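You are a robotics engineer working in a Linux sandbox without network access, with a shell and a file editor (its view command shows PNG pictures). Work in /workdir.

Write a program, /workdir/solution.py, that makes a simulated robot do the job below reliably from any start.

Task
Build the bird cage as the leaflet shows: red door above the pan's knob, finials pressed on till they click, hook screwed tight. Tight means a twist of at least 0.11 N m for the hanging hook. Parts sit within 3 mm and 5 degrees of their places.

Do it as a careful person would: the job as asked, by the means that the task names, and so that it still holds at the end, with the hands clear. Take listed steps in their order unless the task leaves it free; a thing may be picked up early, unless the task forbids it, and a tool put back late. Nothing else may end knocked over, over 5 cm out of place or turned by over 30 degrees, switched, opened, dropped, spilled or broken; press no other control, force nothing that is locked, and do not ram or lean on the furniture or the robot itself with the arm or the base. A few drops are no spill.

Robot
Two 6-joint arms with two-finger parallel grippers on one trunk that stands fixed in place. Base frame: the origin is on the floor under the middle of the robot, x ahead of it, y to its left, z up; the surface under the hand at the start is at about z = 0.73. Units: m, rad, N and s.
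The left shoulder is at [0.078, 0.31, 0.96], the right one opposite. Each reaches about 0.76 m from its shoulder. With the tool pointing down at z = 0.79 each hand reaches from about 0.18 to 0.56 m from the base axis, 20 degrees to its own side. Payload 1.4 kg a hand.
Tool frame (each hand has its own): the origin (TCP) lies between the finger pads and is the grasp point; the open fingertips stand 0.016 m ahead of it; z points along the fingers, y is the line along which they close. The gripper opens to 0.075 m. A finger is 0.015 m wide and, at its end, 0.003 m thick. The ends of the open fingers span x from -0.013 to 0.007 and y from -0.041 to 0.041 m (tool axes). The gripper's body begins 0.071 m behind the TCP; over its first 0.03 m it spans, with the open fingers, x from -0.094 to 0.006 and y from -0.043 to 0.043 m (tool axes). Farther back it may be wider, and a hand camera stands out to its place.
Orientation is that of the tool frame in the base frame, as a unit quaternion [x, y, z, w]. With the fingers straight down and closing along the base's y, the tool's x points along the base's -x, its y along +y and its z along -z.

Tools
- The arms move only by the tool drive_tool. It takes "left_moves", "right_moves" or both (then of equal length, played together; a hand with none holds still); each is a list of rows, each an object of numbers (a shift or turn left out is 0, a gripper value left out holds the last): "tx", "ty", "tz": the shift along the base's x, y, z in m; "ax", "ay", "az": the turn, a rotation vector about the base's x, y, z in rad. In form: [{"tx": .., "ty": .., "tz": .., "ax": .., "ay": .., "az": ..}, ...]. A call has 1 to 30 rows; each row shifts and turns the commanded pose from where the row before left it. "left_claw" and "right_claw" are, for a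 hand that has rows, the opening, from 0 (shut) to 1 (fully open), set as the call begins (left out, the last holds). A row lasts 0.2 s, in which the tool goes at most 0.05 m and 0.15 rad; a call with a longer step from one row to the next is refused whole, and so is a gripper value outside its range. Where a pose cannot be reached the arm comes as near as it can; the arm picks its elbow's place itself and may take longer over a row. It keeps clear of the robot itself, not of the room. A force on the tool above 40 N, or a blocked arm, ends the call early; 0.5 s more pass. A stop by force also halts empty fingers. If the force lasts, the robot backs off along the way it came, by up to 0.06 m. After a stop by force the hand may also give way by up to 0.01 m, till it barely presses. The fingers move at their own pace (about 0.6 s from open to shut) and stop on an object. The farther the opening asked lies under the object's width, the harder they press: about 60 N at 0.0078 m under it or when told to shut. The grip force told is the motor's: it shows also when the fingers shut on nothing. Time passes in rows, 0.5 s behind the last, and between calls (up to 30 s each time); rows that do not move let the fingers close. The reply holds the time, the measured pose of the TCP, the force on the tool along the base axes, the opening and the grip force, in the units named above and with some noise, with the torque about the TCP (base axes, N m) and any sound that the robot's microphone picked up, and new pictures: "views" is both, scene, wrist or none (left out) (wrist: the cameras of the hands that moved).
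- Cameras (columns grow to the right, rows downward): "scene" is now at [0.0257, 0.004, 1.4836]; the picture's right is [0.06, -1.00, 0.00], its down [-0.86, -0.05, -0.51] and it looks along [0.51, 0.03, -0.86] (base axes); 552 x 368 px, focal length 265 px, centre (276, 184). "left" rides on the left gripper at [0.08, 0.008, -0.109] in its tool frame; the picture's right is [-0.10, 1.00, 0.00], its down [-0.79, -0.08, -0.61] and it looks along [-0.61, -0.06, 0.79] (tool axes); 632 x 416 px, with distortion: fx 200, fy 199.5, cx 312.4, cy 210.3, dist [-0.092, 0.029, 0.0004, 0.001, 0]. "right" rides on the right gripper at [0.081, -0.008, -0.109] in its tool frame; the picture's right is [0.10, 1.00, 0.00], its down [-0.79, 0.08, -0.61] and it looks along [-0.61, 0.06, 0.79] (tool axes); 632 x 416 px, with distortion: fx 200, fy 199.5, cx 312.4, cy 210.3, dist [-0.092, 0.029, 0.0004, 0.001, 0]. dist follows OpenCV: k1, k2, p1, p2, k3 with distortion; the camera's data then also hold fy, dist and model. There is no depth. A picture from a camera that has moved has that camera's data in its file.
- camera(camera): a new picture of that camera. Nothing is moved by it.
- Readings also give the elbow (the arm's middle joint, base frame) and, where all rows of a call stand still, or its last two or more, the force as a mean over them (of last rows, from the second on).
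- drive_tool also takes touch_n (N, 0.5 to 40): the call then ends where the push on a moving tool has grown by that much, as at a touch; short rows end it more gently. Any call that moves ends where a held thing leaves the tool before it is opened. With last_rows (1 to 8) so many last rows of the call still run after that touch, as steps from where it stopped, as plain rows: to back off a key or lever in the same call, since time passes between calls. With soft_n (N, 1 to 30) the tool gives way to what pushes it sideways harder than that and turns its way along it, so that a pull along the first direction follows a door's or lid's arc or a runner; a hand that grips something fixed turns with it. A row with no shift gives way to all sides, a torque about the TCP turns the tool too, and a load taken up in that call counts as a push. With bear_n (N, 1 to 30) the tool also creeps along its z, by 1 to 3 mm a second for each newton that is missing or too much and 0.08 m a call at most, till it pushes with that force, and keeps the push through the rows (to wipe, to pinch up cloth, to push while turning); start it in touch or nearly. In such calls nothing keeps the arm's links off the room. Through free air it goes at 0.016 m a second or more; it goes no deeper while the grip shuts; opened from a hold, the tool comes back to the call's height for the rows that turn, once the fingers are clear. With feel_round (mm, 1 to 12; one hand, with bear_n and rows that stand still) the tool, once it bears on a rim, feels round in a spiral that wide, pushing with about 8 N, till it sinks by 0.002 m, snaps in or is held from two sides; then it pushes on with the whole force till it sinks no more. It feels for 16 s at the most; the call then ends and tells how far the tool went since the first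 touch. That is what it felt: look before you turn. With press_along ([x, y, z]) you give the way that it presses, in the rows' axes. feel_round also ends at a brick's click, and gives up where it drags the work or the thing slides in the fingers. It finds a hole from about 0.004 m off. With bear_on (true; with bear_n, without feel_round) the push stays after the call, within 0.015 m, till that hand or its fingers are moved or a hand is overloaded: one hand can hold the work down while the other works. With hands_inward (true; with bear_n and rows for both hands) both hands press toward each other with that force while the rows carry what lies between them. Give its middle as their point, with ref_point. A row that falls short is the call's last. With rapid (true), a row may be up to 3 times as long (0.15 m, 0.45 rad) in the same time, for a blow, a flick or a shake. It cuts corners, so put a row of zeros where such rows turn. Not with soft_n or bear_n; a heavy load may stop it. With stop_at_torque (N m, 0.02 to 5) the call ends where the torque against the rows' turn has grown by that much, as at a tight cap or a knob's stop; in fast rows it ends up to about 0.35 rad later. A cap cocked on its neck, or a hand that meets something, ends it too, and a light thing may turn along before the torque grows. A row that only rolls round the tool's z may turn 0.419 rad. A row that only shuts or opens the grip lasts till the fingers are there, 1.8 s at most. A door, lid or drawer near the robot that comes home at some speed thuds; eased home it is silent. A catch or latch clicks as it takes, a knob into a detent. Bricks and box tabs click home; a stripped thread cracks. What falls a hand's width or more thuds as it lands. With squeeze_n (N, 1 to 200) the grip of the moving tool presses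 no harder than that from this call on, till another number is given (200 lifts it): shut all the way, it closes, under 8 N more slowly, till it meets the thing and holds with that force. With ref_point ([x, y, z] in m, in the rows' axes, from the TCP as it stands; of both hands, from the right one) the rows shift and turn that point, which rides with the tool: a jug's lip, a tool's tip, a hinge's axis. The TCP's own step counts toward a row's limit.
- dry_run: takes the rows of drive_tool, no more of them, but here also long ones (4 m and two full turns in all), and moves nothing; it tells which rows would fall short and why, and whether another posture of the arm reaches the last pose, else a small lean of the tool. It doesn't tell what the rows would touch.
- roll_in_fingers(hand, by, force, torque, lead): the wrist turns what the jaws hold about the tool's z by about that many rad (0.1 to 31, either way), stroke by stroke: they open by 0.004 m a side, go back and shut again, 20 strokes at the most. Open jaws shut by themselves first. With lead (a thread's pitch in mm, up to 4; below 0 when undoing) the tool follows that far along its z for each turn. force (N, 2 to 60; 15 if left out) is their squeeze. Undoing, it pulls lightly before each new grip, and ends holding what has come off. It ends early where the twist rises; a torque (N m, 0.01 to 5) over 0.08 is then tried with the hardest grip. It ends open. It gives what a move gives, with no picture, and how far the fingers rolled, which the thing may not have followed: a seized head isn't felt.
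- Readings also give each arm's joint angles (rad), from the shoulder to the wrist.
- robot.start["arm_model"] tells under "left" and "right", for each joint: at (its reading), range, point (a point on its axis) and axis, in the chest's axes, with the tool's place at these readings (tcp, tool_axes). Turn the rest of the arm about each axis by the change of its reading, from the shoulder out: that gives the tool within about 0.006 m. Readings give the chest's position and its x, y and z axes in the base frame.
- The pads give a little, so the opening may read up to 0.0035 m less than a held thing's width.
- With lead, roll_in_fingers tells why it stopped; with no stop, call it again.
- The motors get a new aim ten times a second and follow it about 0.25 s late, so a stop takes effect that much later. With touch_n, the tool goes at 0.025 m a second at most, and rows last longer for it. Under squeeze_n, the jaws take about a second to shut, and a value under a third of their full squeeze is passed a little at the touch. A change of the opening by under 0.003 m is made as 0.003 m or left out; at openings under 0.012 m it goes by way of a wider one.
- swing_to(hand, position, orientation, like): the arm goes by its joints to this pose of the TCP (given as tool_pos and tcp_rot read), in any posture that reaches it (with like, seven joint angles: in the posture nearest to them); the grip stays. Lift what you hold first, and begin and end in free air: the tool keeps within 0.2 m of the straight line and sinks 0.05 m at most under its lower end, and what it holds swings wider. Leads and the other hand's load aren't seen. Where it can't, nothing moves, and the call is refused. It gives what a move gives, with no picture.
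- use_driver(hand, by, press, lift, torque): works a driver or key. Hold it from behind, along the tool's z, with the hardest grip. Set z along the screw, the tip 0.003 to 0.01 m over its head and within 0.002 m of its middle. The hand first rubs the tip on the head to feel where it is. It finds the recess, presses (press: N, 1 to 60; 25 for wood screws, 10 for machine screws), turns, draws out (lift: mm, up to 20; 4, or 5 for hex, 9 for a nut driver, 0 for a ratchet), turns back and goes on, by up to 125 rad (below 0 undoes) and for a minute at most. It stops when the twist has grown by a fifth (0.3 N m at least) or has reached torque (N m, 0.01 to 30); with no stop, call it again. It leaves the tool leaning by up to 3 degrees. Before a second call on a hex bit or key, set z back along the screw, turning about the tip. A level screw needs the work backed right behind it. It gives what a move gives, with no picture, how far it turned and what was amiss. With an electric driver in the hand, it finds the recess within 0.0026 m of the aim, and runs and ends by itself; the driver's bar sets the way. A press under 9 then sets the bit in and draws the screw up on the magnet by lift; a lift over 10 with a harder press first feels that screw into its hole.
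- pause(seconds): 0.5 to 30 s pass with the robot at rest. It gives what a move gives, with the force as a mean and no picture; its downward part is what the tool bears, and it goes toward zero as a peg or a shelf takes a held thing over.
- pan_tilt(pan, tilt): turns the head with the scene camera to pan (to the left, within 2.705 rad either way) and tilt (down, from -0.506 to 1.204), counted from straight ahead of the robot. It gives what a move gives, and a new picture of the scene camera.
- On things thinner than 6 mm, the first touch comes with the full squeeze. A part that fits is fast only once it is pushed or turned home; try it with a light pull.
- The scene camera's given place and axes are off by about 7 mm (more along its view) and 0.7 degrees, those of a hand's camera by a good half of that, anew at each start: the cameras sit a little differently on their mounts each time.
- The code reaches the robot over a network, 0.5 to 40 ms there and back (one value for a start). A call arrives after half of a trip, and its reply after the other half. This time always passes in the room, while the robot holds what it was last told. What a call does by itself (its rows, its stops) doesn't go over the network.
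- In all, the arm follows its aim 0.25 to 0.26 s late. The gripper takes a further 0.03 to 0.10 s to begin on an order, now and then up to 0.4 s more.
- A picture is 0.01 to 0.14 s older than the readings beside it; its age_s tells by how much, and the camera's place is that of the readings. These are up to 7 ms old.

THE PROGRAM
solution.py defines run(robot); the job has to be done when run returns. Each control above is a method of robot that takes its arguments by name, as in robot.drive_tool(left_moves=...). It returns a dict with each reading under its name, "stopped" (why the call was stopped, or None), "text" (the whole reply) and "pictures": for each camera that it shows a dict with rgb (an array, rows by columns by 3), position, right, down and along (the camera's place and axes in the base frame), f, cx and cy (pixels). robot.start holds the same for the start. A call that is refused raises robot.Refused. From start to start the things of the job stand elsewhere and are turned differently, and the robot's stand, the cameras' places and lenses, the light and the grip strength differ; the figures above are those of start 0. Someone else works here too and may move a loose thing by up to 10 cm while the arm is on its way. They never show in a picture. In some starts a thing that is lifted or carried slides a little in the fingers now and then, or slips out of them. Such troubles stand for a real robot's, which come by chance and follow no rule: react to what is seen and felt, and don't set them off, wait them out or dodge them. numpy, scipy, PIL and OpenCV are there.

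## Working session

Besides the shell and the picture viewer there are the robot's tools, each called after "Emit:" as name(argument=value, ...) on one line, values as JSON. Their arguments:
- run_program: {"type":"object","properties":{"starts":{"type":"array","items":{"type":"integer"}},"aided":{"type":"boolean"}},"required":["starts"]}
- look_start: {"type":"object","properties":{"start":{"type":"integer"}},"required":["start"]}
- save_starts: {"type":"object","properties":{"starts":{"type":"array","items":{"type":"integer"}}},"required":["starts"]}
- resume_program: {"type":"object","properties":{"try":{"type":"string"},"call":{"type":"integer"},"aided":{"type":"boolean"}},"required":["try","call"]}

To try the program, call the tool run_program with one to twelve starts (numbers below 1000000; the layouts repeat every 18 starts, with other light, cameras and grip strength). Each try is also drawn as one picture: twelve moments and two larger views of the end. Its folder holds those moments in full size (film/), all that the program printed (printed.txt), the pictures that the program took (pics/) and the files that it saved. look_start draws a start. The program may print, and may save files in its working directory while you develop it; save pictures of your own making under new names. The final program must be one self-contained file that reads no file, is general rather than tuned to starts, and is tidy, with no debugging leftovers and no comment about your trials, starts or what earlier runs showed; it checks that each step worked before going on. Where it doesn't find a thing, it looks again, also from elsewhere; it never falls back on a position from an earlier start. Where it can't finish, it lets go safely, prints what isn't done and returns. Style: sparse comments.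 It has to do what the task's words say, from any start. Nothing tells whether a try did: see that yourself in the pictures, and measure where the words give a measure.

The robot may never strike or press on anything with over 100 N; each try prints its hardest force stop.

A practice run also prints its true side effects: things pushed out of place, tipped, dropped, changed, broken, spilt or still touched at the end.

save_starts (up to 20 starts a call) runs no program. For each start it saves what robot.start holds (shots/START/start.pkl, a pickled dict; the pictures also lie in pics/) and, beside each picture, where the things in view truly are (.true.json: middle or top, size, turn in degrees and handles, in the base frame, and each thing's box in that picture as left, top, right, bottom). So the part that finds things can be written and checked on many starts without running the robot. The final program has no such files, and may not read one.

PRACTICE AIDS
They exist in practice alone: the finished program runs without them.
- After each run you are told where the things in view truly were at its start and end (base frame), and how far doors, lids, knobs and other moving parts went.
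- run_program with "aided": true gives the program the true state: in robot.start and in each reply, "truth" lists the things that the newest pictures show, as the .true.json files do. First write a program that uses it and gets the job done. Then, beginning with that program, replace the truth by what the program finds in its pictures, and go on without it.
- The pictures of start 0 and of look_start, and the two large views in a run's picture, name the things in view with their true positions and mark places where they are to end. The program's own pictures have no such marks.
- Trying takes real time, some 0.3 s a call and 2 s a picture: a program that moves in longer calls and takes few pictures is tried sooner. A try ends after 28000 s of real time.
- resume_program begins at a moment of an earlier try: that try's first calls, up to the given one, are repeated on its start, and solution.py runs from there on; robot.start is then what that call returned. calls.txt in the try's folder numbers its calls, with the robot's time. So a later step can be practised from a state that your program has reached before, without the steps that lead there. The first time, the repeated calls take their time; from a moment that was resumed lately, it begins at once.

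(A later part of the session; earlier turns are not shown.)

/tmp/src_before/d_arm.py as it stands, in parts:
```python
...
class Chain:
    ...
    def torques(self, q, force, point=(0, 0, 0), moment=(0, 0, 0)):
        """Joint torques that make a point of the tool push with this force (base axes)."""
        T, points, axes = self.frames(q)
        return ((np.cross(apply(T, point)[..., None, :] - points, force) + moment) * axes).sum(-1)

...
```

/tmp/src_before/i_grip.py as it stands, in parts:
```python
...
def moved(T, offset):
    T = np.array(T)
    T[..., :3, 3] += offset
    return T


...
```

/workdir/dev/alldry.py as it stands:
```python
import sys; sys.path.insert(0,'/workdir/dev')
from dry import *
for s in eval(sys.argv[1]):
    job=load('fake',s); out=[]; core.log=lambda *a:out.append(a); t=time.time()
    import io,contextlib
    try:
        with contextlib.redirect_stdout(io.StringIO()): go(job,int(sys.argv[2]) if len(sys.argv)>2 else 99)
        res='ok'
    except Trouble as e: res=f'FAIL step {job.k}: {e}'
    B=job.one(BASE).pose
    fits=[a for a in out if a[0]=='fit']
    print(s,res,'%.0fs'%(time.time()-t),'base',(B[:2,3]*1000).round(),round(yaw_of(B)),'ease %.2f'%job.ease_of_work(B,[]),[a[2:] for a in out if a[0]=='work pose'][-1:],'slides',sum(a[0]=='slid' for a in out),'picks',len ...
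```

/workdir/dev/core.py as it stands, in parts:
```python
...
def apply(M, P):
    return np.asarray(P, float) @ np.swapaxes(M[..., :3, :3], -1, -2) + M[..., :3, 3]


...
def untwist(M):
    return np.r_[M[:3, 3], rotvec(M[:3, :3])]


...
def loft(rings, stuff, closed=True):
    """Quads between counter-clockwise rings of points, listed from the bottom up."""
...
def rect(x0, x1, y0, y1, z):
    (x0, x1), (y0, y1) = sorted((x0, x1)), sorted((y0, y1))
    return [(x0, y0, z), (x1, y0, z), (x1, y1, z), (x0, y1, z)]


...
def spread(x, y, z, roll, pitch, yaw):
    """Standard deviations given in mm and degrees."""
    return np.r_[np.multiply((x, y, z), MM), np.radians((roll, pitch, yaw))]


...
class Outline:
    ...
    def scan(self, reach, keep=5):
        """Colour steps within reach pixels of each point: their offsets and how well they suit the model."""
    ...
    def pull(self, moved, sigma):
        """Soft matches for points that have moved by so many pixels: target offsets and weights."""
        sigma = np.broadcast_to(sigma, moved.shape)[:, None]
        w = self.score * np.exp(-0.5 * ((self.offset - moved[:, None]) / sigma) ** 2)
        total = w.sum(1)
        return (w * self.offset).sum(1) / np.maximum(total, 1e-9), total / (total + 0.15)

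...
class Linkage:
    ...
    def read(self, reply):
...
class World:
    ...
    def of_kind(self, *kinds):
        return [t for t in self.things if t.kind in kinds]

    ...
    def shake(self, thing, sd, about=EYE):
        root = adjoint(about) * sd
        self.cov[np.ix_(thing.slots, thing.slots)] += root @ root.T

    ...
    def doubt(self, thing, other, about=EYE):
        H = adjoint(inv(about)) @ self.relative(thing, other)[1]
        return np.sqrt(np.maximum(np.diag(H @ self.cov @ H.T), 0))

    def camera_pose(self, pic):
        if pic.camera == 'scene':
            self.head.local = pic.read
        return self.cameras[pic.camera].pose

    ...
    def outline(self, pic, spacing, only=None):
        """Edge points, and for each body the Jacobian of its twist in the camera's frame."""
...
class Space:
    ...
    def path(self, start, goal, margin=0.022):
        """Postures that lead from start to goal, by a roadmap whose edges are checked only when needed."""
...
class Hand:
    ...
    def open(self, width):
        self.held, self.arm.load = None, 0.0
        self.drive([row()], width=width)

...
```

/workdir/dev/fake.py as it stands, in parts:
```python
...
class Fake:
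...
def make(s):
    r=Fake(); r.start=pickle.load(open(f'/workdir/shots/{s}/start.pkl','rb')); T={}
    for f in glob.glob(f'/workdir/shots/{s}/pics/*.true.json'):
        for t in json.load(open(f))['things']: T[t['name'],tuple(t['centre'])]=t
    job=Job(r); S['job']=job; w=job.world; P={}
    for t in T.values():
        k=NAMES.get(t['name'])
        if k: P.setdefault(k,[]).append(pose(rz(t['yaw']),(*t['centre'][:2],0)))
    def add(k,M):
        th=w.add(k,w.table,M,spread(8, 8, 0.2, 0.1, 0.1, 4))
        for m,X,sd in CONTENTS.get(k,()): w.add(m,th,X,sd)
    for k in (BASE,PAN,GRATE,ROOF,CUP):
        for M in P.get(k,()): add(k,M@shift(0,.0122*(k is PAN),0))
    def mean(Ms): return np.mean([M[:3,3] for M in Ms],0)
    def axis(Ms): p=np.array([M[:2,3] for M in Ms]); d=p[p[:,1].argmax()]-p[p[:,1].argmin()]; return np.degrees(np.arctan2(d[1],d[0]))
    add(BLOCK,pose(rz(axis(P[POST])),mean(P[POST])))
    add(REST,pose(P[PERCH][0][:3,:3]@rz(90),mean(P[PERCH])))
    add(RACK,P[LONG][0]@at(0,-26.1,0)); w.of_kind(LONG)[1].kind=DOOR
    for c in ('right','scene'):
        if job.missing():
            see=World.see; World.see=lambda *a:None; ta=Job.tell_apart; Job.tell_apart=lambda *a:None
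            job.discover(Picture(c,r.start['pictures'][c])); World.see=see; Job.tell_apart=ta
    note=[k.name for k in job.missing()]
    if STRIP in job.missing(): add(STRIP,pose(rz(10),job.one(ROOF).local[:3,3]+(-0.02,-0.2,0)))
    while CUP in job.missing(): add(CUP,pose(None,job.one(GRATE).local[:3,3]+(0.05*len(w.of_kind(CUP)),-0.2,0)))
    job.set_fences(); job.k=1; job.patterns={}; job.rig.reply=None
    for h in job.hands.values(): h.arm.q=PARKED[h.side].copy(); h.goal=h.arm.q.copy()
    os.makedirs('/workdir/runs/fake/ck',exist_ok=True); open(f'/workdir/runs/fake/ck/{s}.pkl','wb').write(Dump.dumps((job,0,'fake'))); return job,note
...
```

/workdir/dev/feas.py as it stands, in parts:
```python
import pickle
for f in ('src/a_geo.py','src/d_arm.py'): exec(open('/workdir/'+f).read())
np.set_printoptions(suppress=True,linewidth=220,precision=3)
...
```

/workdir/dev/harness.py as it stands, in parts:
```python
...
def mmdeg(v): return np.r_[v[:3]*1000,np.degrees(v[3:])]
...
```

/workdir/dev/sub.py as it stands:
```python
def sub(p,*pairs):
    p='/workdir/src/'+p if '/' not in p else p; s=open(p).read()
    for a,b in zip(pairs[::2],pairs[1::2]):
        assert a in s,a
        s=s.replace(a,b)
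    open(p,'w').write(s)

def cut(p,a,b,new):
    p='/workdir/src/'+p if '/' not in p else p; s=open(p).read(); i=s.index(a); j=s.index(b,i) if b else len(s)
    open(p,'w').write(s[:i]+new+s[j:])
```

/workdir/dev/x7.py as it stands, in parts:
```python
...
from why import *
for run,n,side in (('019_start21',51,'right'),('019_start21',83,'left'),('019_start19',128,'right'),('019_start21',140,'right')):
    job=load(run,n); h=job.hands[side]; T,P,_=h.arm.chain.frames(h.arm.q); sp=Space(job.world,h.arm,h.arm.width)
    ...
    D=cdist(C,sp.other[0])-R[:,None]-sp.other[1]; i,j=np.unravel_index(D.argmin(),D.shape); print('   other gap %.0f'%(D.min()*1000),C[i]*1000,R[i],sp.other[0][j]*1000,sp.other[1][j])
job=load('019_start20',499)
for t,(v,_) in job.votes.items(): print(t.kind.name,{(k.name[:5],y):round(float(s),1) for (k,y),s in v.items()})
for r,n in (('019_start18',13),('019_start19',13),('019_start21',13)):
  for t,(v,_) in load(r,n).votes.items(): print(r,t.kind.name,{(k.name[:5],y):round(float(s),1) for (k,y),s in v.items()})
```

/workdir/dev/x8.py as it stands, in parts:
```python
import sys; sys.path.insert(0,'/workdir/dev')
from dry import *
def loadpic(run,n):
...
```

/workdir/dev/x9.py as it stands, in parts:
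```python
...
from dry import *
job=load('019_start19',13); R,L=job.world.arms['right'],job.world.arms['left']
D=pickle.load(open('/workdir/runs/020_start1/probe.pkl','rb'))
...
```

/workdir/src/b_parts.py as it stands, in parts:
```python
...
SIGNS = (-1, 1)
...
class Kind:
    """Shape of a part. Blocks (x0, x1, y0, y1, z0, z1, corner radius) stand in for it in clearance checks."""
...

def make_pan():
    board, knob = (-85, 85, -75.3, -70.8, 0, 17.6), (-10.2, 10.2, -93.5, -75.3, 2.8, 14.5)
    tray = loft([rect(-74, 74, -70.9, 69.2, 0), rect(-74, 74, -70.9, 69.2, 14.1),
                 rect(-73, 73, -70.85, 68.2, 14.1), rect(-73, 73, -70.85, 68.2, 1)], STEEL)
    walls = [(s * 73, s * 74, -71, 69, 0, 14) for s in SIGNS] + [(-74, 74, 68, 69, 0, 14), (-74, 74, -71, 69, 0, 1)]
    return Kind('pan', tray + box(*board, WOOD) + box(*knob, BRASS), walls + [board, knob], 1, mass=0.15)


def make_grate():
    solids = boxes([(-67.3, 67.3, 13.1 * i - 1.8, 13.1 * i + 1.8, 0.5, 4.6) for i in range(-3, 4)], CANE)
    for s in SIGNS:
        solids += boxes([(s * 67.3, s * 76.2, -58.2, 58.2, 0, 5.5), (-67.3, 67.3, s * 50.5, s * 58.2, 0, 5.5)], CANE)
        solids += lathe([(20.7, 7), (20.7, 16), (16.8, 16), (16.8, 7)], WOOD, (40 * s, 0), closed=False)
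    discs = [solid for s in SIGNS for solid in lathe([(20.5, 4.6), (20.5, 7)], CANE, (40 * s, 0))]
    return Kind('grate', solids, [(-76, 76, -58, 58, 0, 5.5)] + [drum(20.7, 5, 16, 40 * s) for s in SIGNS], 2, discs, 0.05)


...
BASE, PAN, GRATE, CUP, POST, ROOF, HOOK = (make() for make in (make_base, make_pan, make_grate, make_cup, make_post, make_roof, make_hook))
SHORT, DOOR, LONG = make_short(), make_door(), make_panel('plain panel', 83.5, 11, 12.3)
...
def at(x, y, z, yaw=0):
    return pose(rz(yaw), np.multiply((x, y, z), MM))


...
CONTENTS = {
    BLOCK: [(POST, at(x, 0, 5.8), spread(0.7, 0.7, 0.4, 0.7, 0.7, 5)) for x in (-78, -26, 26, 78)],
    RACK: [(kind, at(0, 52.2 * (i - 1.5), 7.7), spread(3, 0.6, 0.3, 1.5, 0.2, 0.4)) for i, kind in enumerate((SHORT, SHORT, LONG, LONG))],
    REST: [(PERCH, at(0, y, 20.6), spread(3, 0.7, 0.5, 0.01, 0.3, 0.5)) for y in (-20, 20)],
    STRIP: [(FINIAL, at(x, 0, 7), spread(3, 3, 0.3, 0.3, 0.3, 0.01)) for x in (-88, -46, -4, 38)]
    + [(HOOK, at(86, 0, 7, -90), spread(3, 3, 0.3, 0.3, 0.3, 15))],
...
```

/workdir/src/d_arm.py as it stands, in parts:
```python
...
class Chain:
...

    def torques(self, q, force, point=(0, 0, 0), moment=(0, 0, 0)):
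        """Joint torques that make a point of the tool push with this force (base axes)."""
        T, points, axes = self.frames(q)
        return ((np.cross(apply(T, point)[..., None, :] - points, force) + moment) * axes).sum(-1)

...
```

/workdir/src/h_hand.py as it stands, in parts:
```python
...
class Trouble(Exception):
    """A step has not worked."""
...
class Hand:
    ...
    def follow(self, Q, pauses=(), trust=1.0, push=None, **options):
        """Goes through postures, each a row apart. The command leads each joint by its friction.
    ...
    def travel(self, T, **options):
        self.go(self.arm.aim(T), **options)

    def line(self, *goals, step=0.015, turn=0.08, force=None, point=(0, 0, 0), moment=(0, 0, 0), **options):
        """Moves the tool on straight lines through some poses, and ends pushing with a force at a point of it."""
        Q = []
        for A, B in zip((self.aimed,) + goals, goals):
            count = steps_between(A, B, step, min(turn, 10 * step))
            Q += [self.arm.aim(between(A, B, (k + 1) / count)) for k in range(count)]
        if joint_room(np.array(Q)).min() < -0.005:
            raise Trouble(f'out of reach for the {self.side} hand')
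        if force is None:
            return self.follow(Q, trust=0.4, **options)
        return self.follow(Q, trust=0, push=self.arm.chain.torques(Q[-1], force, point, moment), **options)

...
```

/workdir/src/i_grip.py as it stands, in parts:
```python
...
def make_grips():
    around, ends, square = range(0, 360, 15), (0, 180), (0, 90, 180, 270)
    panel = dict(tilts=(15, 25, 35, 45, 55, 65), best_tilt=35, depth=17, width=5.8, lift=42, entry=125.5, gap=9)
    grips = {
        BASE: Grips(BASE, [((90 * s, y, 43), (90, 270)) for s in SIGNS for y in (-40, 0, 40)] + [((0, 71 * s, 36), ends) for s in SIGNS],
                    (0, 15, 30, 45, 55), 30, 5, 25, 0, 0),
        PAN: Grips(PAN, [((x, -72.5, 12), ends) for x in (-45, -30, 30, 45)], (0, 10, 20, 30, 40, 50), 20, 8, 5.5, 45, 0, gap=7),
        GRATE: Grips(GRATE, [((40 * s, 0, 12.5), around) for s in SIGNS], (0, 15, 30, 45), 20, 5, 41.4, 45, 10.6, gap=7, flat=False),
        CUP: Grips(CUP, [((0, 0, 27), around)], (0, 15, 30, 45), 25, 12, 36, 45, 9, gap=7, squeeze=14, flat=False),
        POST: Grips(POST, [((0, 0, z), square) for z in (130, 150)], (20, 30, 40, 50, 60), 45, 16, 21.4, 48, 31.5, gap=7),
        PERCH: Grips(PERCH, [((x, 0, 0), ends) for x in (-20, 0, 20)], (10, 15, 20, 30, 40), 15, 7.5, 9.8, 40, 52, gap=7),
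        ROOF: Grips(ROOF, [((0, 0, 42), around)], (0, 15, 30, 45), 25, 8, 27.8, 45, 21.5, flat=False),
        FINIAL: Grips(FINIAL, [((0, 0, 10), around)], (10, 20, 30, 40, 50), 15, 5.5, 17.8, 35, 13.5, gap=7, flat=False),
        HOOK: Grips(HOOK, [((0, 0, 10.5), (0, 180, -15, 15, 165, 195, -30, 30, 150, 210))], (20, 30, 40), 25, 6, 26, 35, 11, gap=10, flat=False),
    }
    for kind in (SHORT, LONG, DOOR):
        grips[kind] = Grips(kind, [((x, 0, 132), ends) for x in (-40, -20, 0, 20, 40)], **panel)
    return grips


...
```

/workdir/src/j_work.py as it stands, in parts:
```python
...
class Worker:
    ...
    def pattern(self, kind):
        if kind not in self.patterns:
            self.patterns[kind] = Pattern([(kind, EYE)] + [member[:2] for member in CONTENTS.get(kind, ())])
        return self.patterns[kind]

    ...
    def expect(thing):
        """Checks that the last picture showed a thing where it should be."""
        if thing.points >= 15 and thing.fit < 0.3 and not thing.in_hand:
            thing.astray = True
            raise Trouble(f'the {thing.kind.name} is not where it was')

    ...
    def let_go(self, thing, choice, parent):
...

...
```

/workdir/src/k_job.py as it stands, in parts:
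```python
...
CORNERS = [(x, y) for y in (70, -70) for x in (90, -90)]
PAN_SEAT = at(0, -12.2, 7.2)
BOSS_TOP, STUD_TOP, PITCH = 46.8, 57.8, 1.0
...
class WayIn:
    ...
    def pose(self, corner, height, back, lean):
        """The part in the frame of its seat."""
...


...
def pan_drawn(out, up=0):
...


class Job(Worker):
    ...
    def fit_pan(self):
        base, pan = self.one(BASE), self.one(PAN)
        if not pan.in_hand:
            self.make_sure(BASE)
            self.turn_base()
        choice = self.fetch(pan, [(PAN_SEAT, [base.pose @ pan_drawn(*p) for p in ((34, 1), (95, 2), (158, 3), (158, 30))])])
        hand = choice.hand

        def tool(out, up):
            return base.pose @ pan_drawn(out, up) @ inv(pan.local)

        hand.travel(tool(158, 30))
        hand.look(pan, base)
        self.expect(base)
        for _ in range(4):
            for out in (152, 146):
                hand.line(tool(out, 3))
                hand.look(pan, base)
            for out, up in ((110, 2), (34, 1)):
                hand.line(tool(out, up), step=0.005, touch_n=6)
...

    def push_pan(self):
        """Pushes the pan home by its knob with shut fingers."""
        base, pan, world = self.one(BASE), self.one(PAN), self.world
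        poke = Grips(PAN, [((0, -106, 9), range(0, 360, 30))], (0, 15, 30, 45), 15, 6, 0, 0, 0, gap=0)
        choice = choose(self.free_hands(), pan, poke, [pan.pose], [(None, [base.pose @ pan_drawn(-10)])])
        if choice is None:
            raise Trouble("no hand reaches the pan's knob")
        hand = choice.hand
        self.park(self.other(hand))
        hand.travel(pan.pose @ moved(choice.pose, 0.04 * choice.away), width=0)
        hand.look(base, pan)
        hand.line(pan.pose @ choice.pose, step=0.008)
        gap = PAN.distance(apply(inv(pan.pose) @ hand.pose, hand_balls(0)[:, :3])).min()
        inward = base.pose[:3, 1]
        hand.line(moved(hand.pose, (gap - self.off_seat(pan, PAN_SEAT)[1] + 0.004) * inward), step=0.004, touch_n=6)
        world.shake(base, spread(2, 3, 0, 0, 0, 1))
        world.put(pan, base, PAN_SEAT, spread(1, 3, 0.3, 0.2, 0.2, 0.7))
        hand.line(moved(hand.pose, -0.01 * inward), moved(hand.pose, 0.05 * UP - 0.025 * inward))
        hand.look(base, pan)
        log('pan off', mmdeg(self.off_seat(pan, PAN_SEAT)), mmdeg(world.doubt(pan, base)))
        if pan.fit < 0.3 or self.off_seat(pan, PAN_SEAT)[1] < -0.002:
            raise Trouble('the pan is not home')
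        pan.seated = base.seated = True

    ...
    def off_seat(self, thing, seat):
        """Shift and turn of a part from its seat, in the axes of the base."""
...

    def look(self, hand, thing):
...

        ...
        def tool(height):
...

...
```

View /workdir/v/a.png

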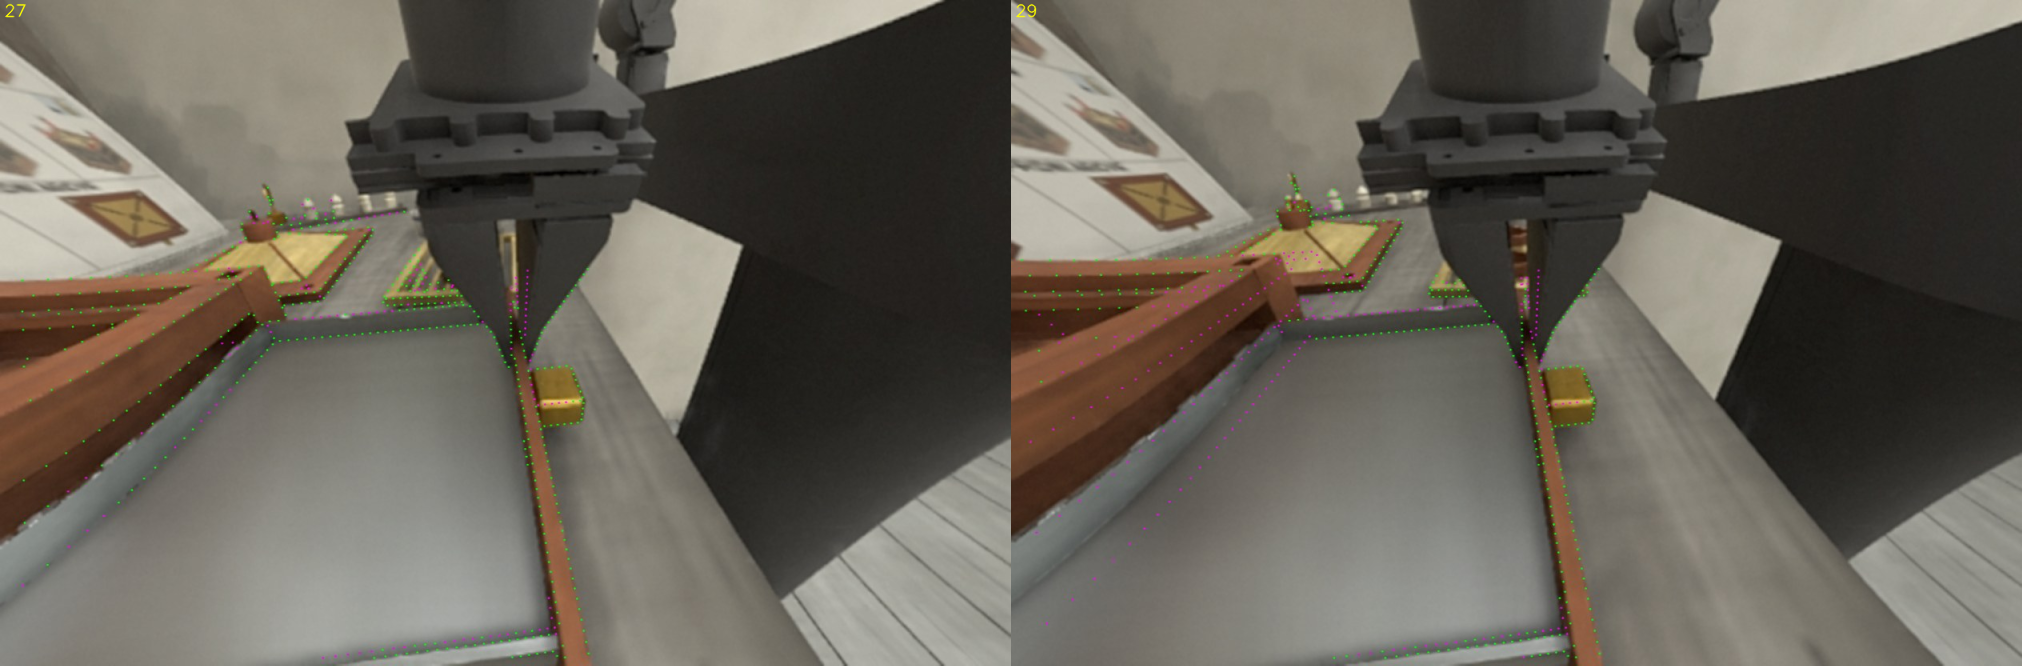

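```bash
cd /workdir && cat > /tmp/t3.py <<'EOF'
import sys; sys.path.insert(0,'/workdir/dev')
from x8 import *
ims=[]
for run,n,c in (('021_start19',27,(75,145,60,130)),('021_start19',29,(75,145,60,130)),('021_start19',31,(75,145,60,130))):
    w,pic,_=loadpic(run,n); im=pic.raw[::-1,::-1,::-1]
    ims.append(cv2.resize((255*(im[150:340,0:220]/255.)**.6).astype(np.uint8),None,fx=3,fy=3,interpolation=cv2.INTER_CUBIC))
cv2.imwrite('/workdir/v/a.png',np.hstack(ims))
for run in ('021_start18','021_start19','021_start20','021_start21','019_start18','019_start19','019_start20','019_start21'):
    L=open(f'/workdir/runs/{run}/trace.txt').read().split('\n')
    fit=[l for l in L if 'fit pan' in l][0]; offs=[l for l in L if 'pan off' in l]; n=int(offs[0][1:offs[0].index(']')])
    w,pic,watch=loadpic(run,n-2); harness._see(w,pic,watch); pan,base=watch
    M=inv(base.pose)@pan.pose
    print(run,fit[5:60],offs[0][5:]); print('   nose corners',(apply(M,[(-.074,.0692,0),(.074,.0692,0)])*1000-(0,0,7.2)).round(1).tolist(),'doubt',mmdeg(w.doubt(pan,base,at(0,69,0))))
EOF
python3 /tmp/t3.py
```

```text
021_start18 fit pan left 0.03 tilt 20 [ 30.  -72.5  12. ] 0.0 pan off [ 0.6  1.1  3.3  0.1 -0.   0.1]
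   nose corners [[-74.6, -89.9, 3.1], [73.4, -89.8, 3.8]] doubt [0.8 0.7 0.5 0.2 0.2 0.2]
021_start19 fit pan left 0.05 tilt 20 [ 30.  -72.5  12. ] 0.0 pan off [ -2.6 -11.2  -3.1  -2.2   0.3  -0.1]
   nose corners [[-74.6, -90.5, 0.4], [73.4, -90.5, 0.2]] doubt [0.7 0.6 0.4 0.2 0.2 0.2]
021_start20 fit pan left -0.06 tilt 20 [-30.  -72.5  12. ] 0.0 pan off [ -0.1 -13.1  -3.6  -2.5   0.1  -0.4]
   nose corners [[-74.1, -88.5, 2.4], [73.9, -88.1, 2.9]] doubt [0.5 0.5 0.4 0.2 0.2 0.2]
021_start21 fit pan left 0.03 tilt 20 [ 30.  -72.5  12. ] 0.0 pan off [ 2.1  0.   2.2  0.3 -0.2  0. ]
   nose corners [[-73.3, -88.5, 3.0], [74.7, -89.1, 2.3]] doubt [0.7 0.6 0.4 0.2 0.2 0.2]
019_start18 fit pan left 0.03 tilt 20 [ 30.  -72.5  12. ] 0.0 pan off [ 0.1  0.5  3.3 -0.1 -0.2  0.1]
   nose corners [[-75.2, -89.6, 2.3], [72.8, -89.6, 2.4]] doubt [0.8 0.7 0.5 0.2 0.2 0.2]
019_start19 fit pan left 0.06 tilt 20 [ 30.  -72.5  12. ] 0.0 pan off [ -0.8 -33.2  -2.6  -2.6   0.4   0.3]
   nose corners [[-73.8, -89.9, 2.0], [74.2, -89.5, 2.3]] doubt [0.7 0.6 0.4 0.2 0.2 0.2]
019_start20 fit pan left -0.05 tilt 20 [-45.  -72.5  12. ] 0.0 pan off [ 0.7 -0.3  1.9  0.2 -0.2  0.1]
   nose corners [[-74.0, -89.0, 2.6], [74.0, -89.8, 2.6]] doubt [0.5 0.5 0.4 0.2 0.2 0.2]
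019_start21 fit pan left 0.03 tilt 20 [ 30.  -72.5  12. ] 0.0 pan off [ -1.  -32.   -2.6  -3.2   0.5  -0.4]
   nose corners [[-72.8, -88.1, 2.2], [75.2, -89.4, 2.6]] doubt [0.8 0.6 0.4 0.2 0.2 0.2]
```

View /workdir/v/a.png

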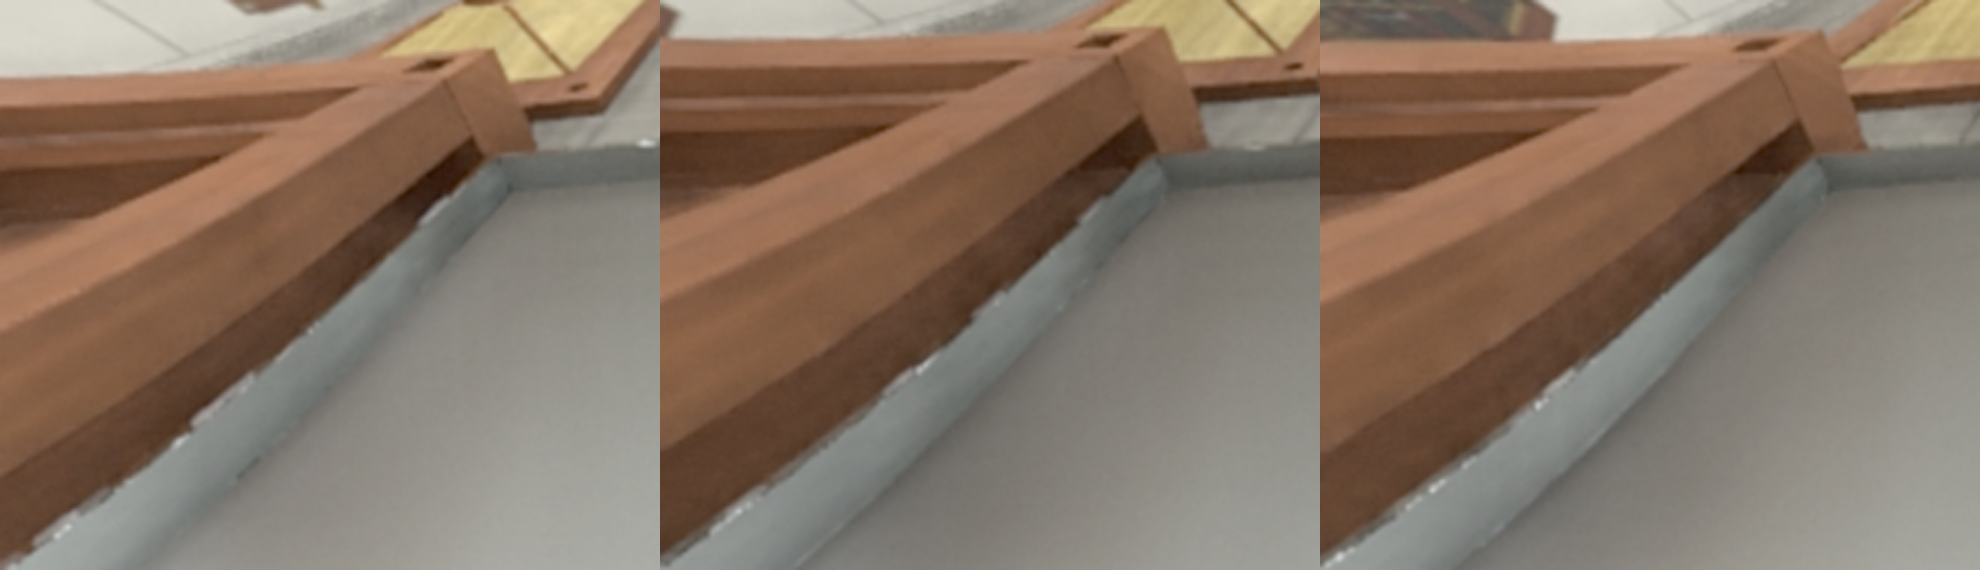

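```bash
cd /workdir && for r in 021_start18 021_start21 019_start18 019_start19 019_start20 019_start21; do echo "== $r"; grep "pan off" runs/$r/trace.txt | cut -c1-120; done; cat > /tmp/t4.py <<'EOF'
import sys; sys.path.insert(0,'/workdir/dev')
from x8 import *
for run in ('021_start18','021_start21','019_start18','019_start19','019_start20','019_start21'):
    for f in sorted(int(os.path.basename(f)[:-4]) for f in glob.glob(f'/workdir/runs/{run}/ov/*.pkl'))[:60]:
        w,pic,watch=loadpic(run,f)
        if [t.kind for t in watch]==[BASE,PAN] and watch[1].parent is watch[0]:
            base,pan=watch; w.shake(pan,spread(1,1,2,.7,.7,.5)); harness._see(w,pic,watch)
            print(run,f,mmdeg(untwist(inv(PAN_SEAT)@pan.local)),pan.fit.round(2),mmdeg(w.doubt(pan,base)))
EOF
python3 /tmp/t4.py
```

```text
== 021_start18
[29] pan off [ 0.6  1.1  3.3  0.1 -0.   0.1]
[31] pan off [ 0.4 -0.   2.7  0.   0.2  0.1]
[41] pan off [ 0.8 -0.   0.3  0.1  0.  -0. ] [0.5 0.5 0.3 0.2 0.2 0.3]
== 021_start21
[29] pan off [ 2.1  0.   2.2  0.3 -0.2  0. ]
[31] pan off [-1.2 -2.4  2.6 -0.3  0.2 -0.9]
[41] pan off [ 0.2 -1.1  0.3  0.1  0.  -0.5] [0.5 0.5 0.3 0.2 0.2 0.3]
== 019_start18
[29] pan off [ 0.1  0.5  3.3 -0.1 -0.2  0.1]
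[31] pan off [ 0.4 -0.1  2.6  0.1  0.1 -0.2]
[63] pan off [1.4 0.1 0.3 0.1 0.  0.2] [0.5 0.5 0.3 0.2 0.2 0.2]
== 019_start19
[29] pan off [ -0.8 -33.2  -2.6  -2.6   0.4   0.3]
[36] pan off [-0.4  1.9  2.5  0.5 -0.2 -0.2]
[38] pan off [ 1.   0.4  1.7  0.1  0.2 -0.2]
[78] pan off [ 0.9 -0.7  0.3  0.1  0.   0.8] [0.5 0.5 0.3 0.2 0.2 0.2]
== 019_start20
[80] pan off [ 0.7 -0.3  1.9  0.2 -0.2  0.1]
[82] pan off [ 1.   2.5  1.6  0.1 -0.1  0.1]
[126] pan off [ 0.4 -0.2  0.2  0.1  0.  -0.1] [0.5 0.5 0.3 0.2 0.2 0.3]
== 019_start21
[29] pan off [ -1.  -32.   -2.6  -3.2   0.5  -0.4]
[36] pan off [-0.   1.2  3.4  0.6 -0.1 -0.1]
[38] pan off [-0.7 -0.7  2.8  0.   0.3  0.5]
[90] pan off [ 0.2 -0.2  0.3  0.1 -0.   0.1] [0.5 0.5 0.3 0.2 0.2 0.2]
021_start18 35 [  0.7 -32.9   2.8  -0.1   0.8   0.1] 0.78 [0.8 0.4 0.6 0.4 0.4 0.3]
021_start18 37 [  0.5 -33.2   2.8  -0.    0.7   0.3] 0.68 [0.6 0.5 0.6 0.3 0.3 0.2]
021_start18 41 [ 0.3 -0.8  2.  -0.2  0.3 -0. ] 0.79 [0.6 0.6 0.7 0.3 0.3 0.3]
021_start21 35 [ -1.2 -36.    2.9  -0.4   0.4  -0.8] 0.76 [1.  0.4 0.7 0.4 0.4 0.3]
021_start21 37 [ -1.  -36.4   3.3  -0.3   0.7  -0.7] 0.71 [0.5 0.5 0.6 0.3 0.3 0.2]
021_start21 41 [-1.1 -2.   2.1 -0.3  0.3 -0.7] 0.63 [0.6 0.6 0.7 0.3 0.4 0.3]
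019_start18 35 [  0.3 -33.8   2.7  -0.1   0.7  -0.2] 0.74 [0.7 0.4 0.6 0.3 0.3 0.2]
019_start18 57 [  0.4 -48.2   1.6   0.1   0.6   1.7] 0.8 [0.6 0.6 0.6 0.3 0.3 0.3]
019_start18 59 [ -0.3 -48.7   2.3  -0.    0.6   1.7] 0.82 [0.5 0.5 0.6 0.3 0.3 0.2]
019_start18 63 [ 1.  -0.5  1.9 -0.2  0.3  0.3] 0.86 [0.6 0.6 0.7 0.3 0.3 0.3]
019_start19 42 [  0.7 -33.2   2.4   0.4   0.8  -0.2] 0.81 [0.6 0.4 0.5 0.3 0.3 0.2]
019_start19 72 [  2.4 -33.1  -0.7  -0.3   0.    0.9] 0.78 [0.6 0.9 0.8 0.5 0.4 0.4]
019_start19 74 [  0.8 -37.2   1.9   0.1   0.5   2.3] 0.81 [0.6 0.5 0.6 0.3 0.3 0.2]
019_start19 78 [ 0.4 -1.3  1.7 -0.1  0.3  0.9] 0.78 [0.6 0.5 0.7 0.3 0.3 0.3]
019_start20 86 [  1.  -30.6   2.3  -0.    0.1   0.2] 0.66 [0.9 0.5 0.7 0.5 0.4 0.4]
019_start20 120 [ -0.2 -44.3  -1.1  -0.5  -0.1  -0.6] 0.79 [0.9 2.2 1.3 0.7 0.6 0.8]
019_start20 122 [ -1.8 -48.    1.6  -0.    0.5   0. ] 0.74 [0.6 0.5 0.6 0.3 0.3 0.2]
019_start20 126 [-0.1 -0.8  1.4 -0.1  0.2 -0.2] 0.81 [0.7 0.6 0.7 0.3 0.3 0.3]
019_start21 42 [ -0.4 -33.8   3.   -0.    0.8   0.6] 0.78 [0.9 0.4 0.7 0.5 0.4 0.3]
019_start21 82 [  1.7 -40.2  -0.4  -0.    0.5   0.7] 0.79 [1.  2.1 1.5 0.8 0.6 0.7]
019_start21 86 [ -0.1 -42.9   1.2   0.4   0.9   0.6] 0.82 [0.5 0.5 0.6 0.3 0.3 0.2]
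019_start21 90 [-0.4 -0.7  1.6 -0.2  0.   0.1] 0.81 [0.6 0.5 0.6 0.3 0.3 0.3]
```

```bash
cd /workdir && cat > dev/edges.py <<'EOF'
"""Per-edge residuals of a kind's mesh over many stored pictures."""
import sys; sys.path.insert(0,'/workdir/dev')
from x8 import *
from collections import defaultdict
def residuals(kind,runs,cond=lambda t,f:True,limit=70):
    R=defaultdict(list)
    for run in runs:
        for f in sorted(int(os.path.basename(f)[:-4]) for f in glob.glob(f'/workdir/runs/{run}/ov/*.pkl'))[:limit]:
            w,pic,watch=loadpic(run,f)
            ts=[t for t in w.of_kind(kind) if cond(t,f)]
            if not ts or pic.camera=='scene': continue
            harness._see(w,pic,watch)
            for t in ts:
                if t.fit<.55: continue
                o=w.outline(pic,3,[t])
                if len(o.uv)<30: continue
                o.scan(5); tg,wt=o.pull(np.zeros(len(o.uv)),2.5); G=o.gain[:,:3]@(inv(w.camera_pose(pic))@t.pose)[:3,:3]*MM
                for e in np.unique(o.edge):
                    k=(o.edge==e)&(wt>.4)&(o.P[:,2]<.3)
                    if k.sum()>4: R[e].append((G[k].mean(0),np.median(tg[k])))
    for e,v in sorted(R.items(),key=lambda x:tuple(kind.mesh.edges[x[0]].mean(0).round(3))):
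        if len(v)<6: continue
        A=np.array([a for a,b in v]); b=np.array([b for a,b in v]); C=np.linalg.inv(A.T@A/.25+np.eye(3)/4); x=C@A.T@b/.25
        print((kind.mesh.edges[e]*1000).round(1).tolist(),len(v),'d',x,'sd',np.sqrt(np.diag(C)))
if __name__=='__main__':
    residuals(eval(sys.argv[1]),sys.argv[2].split(),limit=int(sys.argv[3]))
EOF
(python3 dev/edges.py BASE "021_start18 021_start21 019_start20 019_start19" 45 > /tmp/a.txt & python3 dev/edges.py PAN "021_start18 021_start21 019_start20 019_start19" 45 > /tmp/b.txt; wait); grep -v "sd \[2.  2.  2. \]" /tmp/a.txt | cut -c1-130; echo; cat /tmp/b.txt | cut -c1-130
```

```text
[[-103.0, -83.0, 7.2], [-103.0, -83.0, 45.8]] 34 d [-0.2 -0.1  0. ] sd [0.  0.1 2. ]
[[-103.0, 83.0, 45.8], [-103.0, -83.0, 45.8]] 56 d [-0.3 -0.  -0.1] sd [0.1 2.  0.1]
[[-103.0, -83.0, 45.8], [-96.2, -83.0, 45.8]] 9 d [-0.   0.4 -0.3] sd [2.  0.9 1. ]
[[-96.2, -83.0, 45.8], [-96.2, 83.0, 45.8]] 24 d [-0.2 -0.   0.4] sd [0.1 2.  0.2]
[[-96.2, -83.0, 45.8], [-83.8, -83.0, 45.8]] 28 d [-0.  -0.3  0.3] sd [2.  0.1 0.2]
[[-83.8, -76.2, 45.8], [-96.2, -76.2, 45.8]] 23 d [ 0.  -0.2  0.6] sd [2.  0.2 0.3]
[[-96.2, -63.8, 45.8], [-83.8, -63.8, 45.8]] 24 d [ 0.  -0.2  0.4] sd [2.  0.2 0.2]
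[[-83.8, 83.0, 45.8], [-83.8, -83.0, 45.8]] 10 d [-0.  -0.  -0.7] sd [0.1 2.  0.2]
[[-83.8, -83.0, 45.8], [-77.0, -83.0, 45.8]] 9 d [-0.   0.4 -0.2] sd [2.  1.  1.1]
[[-77.0, -83.0, 45.8], [-77.0, -83.0, 7.2]] 30 d [ 0.  -0.1 -0. ] sd [0.1 0.  2. ]
[[-77.0, 83.0, 7.2], [-77.0, -83.0, 7.2]] 18 d [ 0.1 -0.  -0.3] sd [0.6 2.  0.3]
[[-77.0, 59.0, 37.0], [-77.0, -59.0, 37.0]] 22 d [-0.1 -0.  -0.9] sd [1.  2.  0.6]
[[-77.0, -83.0, 45.8], [-77.0, 83.0, 45.8]] 55 d [-0.  -0.  -0.1] sd [0.1 2.  0.1]
[[-71.4, 59.0, 28.8], [-71.4, -59.0, 28.8]] 17 d [-0.3  0.   1.3] sd [0.8 2.  0.4]
[[-71.4, -59.0, 37.0], [-71.4, 59.0, 37.0]] 50 d [ 0.4 -0.   0.5] sd [0.1 2.  0.1]
[[103.0, -83.0, 0.0], [-103.0, -83.0, 0.0]] 49 d [-0.   0.3  0.2] sd [2.  0.1 0.1]
[[-103.0, -83.0, 7.2], [103.0, -83.0, 7.2]] 24 d [ 0.   0.5 -0.3] sd [2.  0.4 0.3]
[[77.0, -83.0, 27.2], [-77.0, -83.0, 27.2]] 64 d [0.  0.1 0.1] sd [2.  0.1 0.1]
[[-77.0, -83.0, 45.8], [77.0, -83.0, 45.8]] 87 d [-0.   0.2 -0.3] sd [2.  0.1 0.1]
[[77.0, -59.0, 45.8], [-77.0, -59.0, 45.8]] 82 d [ 0.  -0.2  0.1] sd [2.  0.1 0.1]
[[77.0, 59.0, 7.2], [-77.0, 59.0, 7.2]] 35 d [-0.   0.8 -0. ] sd [2.  0.6 0.3]
[[-77.0, 59.0, 45.8], [77.0, 59.0, 45.8]] 51 d [ 0.   0.7 -0.7] sd [2.  0.4 0.2]
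[[77.0, 83.0, 45.8], [-77.0, 83.0, 45.8]] 58 d [ 0.  -0.1 -0.3] sd [2.  0.4 0.2]
[[71.4, -59.0, 28.8], [71.4, 59.0, 28.8]] 49 d [0.5 0.  0.6] sd [0.6 2.  0.4]
[[71.4, 59.0, 37.0], [71.4, -59.0, 37.0]] 52 d [-0.  -0.   0.4] sd [0.2 2.  0.1]
[[77.0, -83.0, 7.2], [77.0, -83.0, 45.8]] 15 d [-0.1 -0.2  0. ] sd [0.1 0.2 2. ]
[[77.0, -83.0, 7.2], [77.0, 83.0, 7.2]] 16 d [-0.  -0.   0.1] sd [1.  2.  0.7]
[[77.0, -59.0, 37.0], [77.0, 59.0, 37.0]] 48 d [-1.3  0.  -0.1] sd [0.7 2.  0.3]
[[77.0, 83.0, 45.8], [77.0, -83.0, 45.8]] 67 d [ 0.1  0.  -0. ] sd [0.1 2.  0.1]
[[77.0, 59.0, 45.8], [77.0, 59.0, 7.2]] 32 d [-0.2  0.4  0. ] sd [0.6 0.7 2. ]
[[83.8, -83.0, 45.8], [83.8, 83.0, 45.8]] 16 d [-0.2  0.  -0.7] sd [0.1 2.  0.3]
[[83.8, -83.0, 45.8], [96.2, -83.0, 45.8]] 18 d [0.  0.1 0.6] sd [2.  0.1 0.1]
[[96.2, -76.2, 45.8], [83.8, -76.2, 45.8]] 25 d [ 0.  -0.  -0.3] sd [2.  0.1 0.1]
[[83.8, -63.8, 45.8], [96.2, -63.8, 45.8]] 23 d [-0.   0.1 -0.1] sd [2.  0.1 0.1]
[[96.2, 63.8, 45.8], [83.8, 63.8, 45.8]] 10 d [-0.   0.3  0.1] sd [2.  1.3 1.2]
[[83.8, 76.2, 45.8], [96.2, 76.2, 45.8]] 13 d [ 0.   0.1 -0.1] sd [2.  1.3 1.1]
[[96.2, 83.0, 45.8], [96.2, -83.0, 45.8]] 20 d [ 0.1  0.  -0.2] sd [0.1 2.  0.2]
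[[103.0, -83.0, 45.8], [103.0, -83.0, 7.2]] 45 d [ 0.  -0.1 -0. ] sd [0.1 0.1 2. ]
[[103.0, 83.0, 0.0], [103.0, -83.0, 0.0]] 13 d [-0.1  0.   0. ] sd [0.3 2.  1.8]
[[103.0, -83.0, 45.8], [103.0, 83.0, 45.8]] 77 d [0.2 0.  0. ] sd [0.1 2.  0.1]
[[103.0, 83.0, 45.8], [103.0, 83.0, 7.2]] 13 d [-0.  -0.3 -0. ] sd [0.3 1.9 2. ]

[[-74.0, -70.9, 0.0], [-74.0, 69.2, 0.0]] 31 d [ 0.8  0.  -1.9] sd [0.1 2.  0.3]
[[-74.0, 69.2, 14.1], [-74.0, -70.9, 14.1]] 44 d [-0.1 -0.   0.5] sd [0.1 2.  0.2]
[[-73.0, 68.2, 14.1], [-73.0, -70.8, 14.1]] 32 d [0. 0. 0.] sd [0.1 2.  0.5]
[[-10.2, -93.5, 2.8], [-10.2, -93.5, 14.5]] 21 d [-1.8  0.5  0. ] sd [1.8 0.7 2. ]
[[-10.2, -93.5, 2.8], [-10.2, -75.3, 2.8]] 36 d [ 0.7  0.  -0.9] sd [0.5 2.  0.6]
[[-10.2, -75.3, 14.5], [-10.2, -93.5, 14.5]] 51 d [0.3 0.  0.2] sd [0.1 2.  0.1]
[[-10.2, -93.5, 14.5], [10.2, -93.5, 14.5]] 47 d [ 0.  -0.   0.5] sd [2.  0.1 0.2]
[[85.0, -75.3, 0.0], [-85.0, -75.3, 0.0]] 11 d [ 0.  -0.3  0.2] sd [2.  0.2 0.5]
[[10.2, -75.3, 14.5], [-10.2, -75.3, 14.5]] 6 d [-0.  -0.5 -0.9] sd [2.  0.4 1.7]
[[-85.0, -75.3, 17.6], [85.0, -75.3, 17.6]] 68 d [ 0.   0.  -0.1] sd [2.  0.  0.2]
[[-85.0, -70.8, 0.0], [85.0, -70.8, 0.0]] 19 d [0.  0.7 3.7] sd [2.  0.1 1.6]
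[[-73.0, -70.8, 1.0], [73.0, -70.8, 1.0]] 13 d [0.  0.7 0.2] sd [2.  0.1 0.2]
[[85.0, -70.8, 17.6], [-85.0, -70.8, 17.6]] 41 d [ 0.   0.1 -0.3] sd [2.  0.  0.1]
[[73.0, 68.2, 1.0], [-73.0, 68.2, 1.0]] 52 d [ 0.  -0.1 -0. ] sd [2.  0.5 0.4]
[[74.0, 69.2, 14.1], [-74.0, 69.2, 14.1]] 59 d [ 0.  -0.1  0. ] sd [2.  0.1 0.1]
[[10.2, -75.3, 2.8], [10.2, -93.5, 2.8]] 13 d [-0.2 -0.  -0.3] sd [1.1 2.  1.3]
[[10.2, -93.5, 14.5], [10.2, -75.3, 14.5]] 49 d [-0.5 -0.   0.7] sd [0.1 2.  0.1]
[[73.0, -70.8, 1.0], [73.0, 68.2, 1.0]] 57 d [-0.2  0.   0. ] sd [0.2 2.  0.2]
[[74.0, -70.9, 14.1], [74.0, 69.2, 14.1]] 57 d [-0.3  0.   0.1] sd [0.1 2.  0.1]
```

```bash
cd /workdir && cat > /tmp/e9.py <<'EOF'
import sys; sys.path.insert(0,'/workdir/dev')
from sub import *
cut('b_parts.py',"def make_pan():","def make_grate():",'''def make_pan():
    board, knob = (-85, 85, -75.3, -70.8, 0.8, 19), (-10.2, 10.2, -93.5, -75.3, 3.8, 16.3)
    tray = loft([rect(-74, 74, -70.9, 69.2, 0), rect(-74, 74, -70.9, 69.2, 15.6),
                 rect(-73, 73, -70.85, 68.2, 15.6), rect(-73, 73, -70.85, 68.2, 2.4)], STEEL)
    walls = [(s * 73, s * 74, -71, 69, 0, 15.6) for s in SIGNS] + [(-74, 74, 68, 69, 0, 15.6), (-74, 74, -71, 69, 0, 2.4)]
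    return Kind('pan', tray + box(*board, WOOD) + box(*knob, BRASS), walls + [board, knob], 1, mass=0.15)


''')
sub('b_parts.py',"(SHORT, SHORT, LONG, LONG)","(SHORT, SHORT, LONG, DOOR)")
sub('i_grip.py',"((x, -72.5, 12), ends)","((x, -72.5, 13.4), ends)")
sub('j_work.py',"[member[:2] for member in CONTENTS.get(kind, ())]","[(LONG if k is DOOR else k, M) for k, M, _ in CONTENTS.get(kind, ())]",
"""        if thing.points >= 15 and thing.fit < 0.3 and""","""        log('expect', thing.kind.name, thing.points, '%.2f' % thing.fit)
        if thing.points >= 15 and thing.fit < (0.5 if thing.kind is BASE and thing.points > 80 else 0.3) and""")
sub('/workdir/dev/fake.py',"; w.of_kind(LONG)[1].kind=DOOR","")
sub('k_job.py',"PAN_SEAT = at(0, -12.2, 7.2)","PAN_SEAT = at(0, -12.2, 8.2)","((0, -106, 9), range","((0, -106, 10), range")
sub('h_hand.py',"""force=None, point=(0, 0, 0), moment=(0, 0, 0), **options):""","""force=None, point=(0, 0, 0), trust=0.4, **options):""",
"self.follow(Q, trust=0.4, **options)","self.follow(Q, trust=trust, **options)","torques(Q[-1], force, point, moment)","torques(Q[-1], force, point)")
sub('d_arm.py',"point=(0, 0, 0), moment=(0, 0, 0)):","point=(0, 0, 0)):","((np.cross(apply(T, point)[..., None, :] - points, force) + moment) * axes)","(np.cross(apply(T, point)[..., None, :] - points, force) * axes)")
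cut('k_job.py',"        hand.travel(tool(158, 30))","    def push_pan(",'''        def goes_in(out, up):
            """The base slides under a few newtons, so a pan that catches shows only by lagging behind."""
            hand.line(tool(out, up), step=0.005, touch_n=6, trust=0)
            lag = (tool(out, up) - hand.pose)[:3, 3] @ base.pose[:3, 1]
            if lag > 0.005:
                self.world.shake(base, spread(1, 10, 0, 0, 0, 1))
            hand.look(pan, base)
            log('pan off', mmdeg(self.off_seat(pan, pan_drawn(out))), 'lag %.1f' % (lag * 1000), base.fit)
            return self.off_seat(pan, pan_drawn(out))[1] > -0.007

        hand.travel(tool(158, 30))
        for up in (1.8, 2.8, 0.8, 1.8):
            hand.look(pan, base)
            self.expect(base)
            for out in (154, 150, 147, 144):
                hand.line(tool(out, up), trust=0.7)
                hand.look(pan, base)
                log('nose', (apply(inv(base.pose) @ pan.pose, [(-.074, .069, 0), (.074, .069, 0)]) * 1000 - (0, 0, 8.2)).ravel())
            if all(goes_in(*stage) for stage in ((126, up), (98, 1.5), (66, 1), (34, 1))):
                self.let_go(pan, choice, base)
                return hand.look(base, pan)
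            hand.line(tool(158, 2), step=0.006)
        raise Trouble('the pan does not go into its slot')

''')
sub('k_job.py',"((34, 1), (95, 2), (158, 3), (158, 30))","((34, 1), (95, 2), (158, 2), (158, 30))")
sub('k_job.py',"""        world.put(pan, base, PAN_SEAT, spread(1, 3, 0.3, 0.2, 0.2, 0.7))
        hand.line(moved(hand.pose, -0.01 * inward), moved(hand.pose, 0.05 * UP - 0.025 * inward))
        hand.look(base, pan)
""","""        world.put(pan, base, PAN_SEAT, spread(1, 4, 0.3, 0.2, 0.2, 0.7))
        hand.line(moved(hand.pose, -0.01 * inward), moved(hand.pose, 0.05 * UP - 0.025 * inward))
        hand.look(base, pan)
        self.expect(base)
""")
EOF
python3 /tmp/e9.py && python3 dev/fake.py > /dev/null && python3 dev/alldry.py "[0]" 4 | sed 's/np.float64//g'
```

```text
0 ok 13s base [420.  60.] -75 ease 0.35 [((0.2), (0.2), (0.2))] slides 6 picks 1  told 2 relays 0 low []
```

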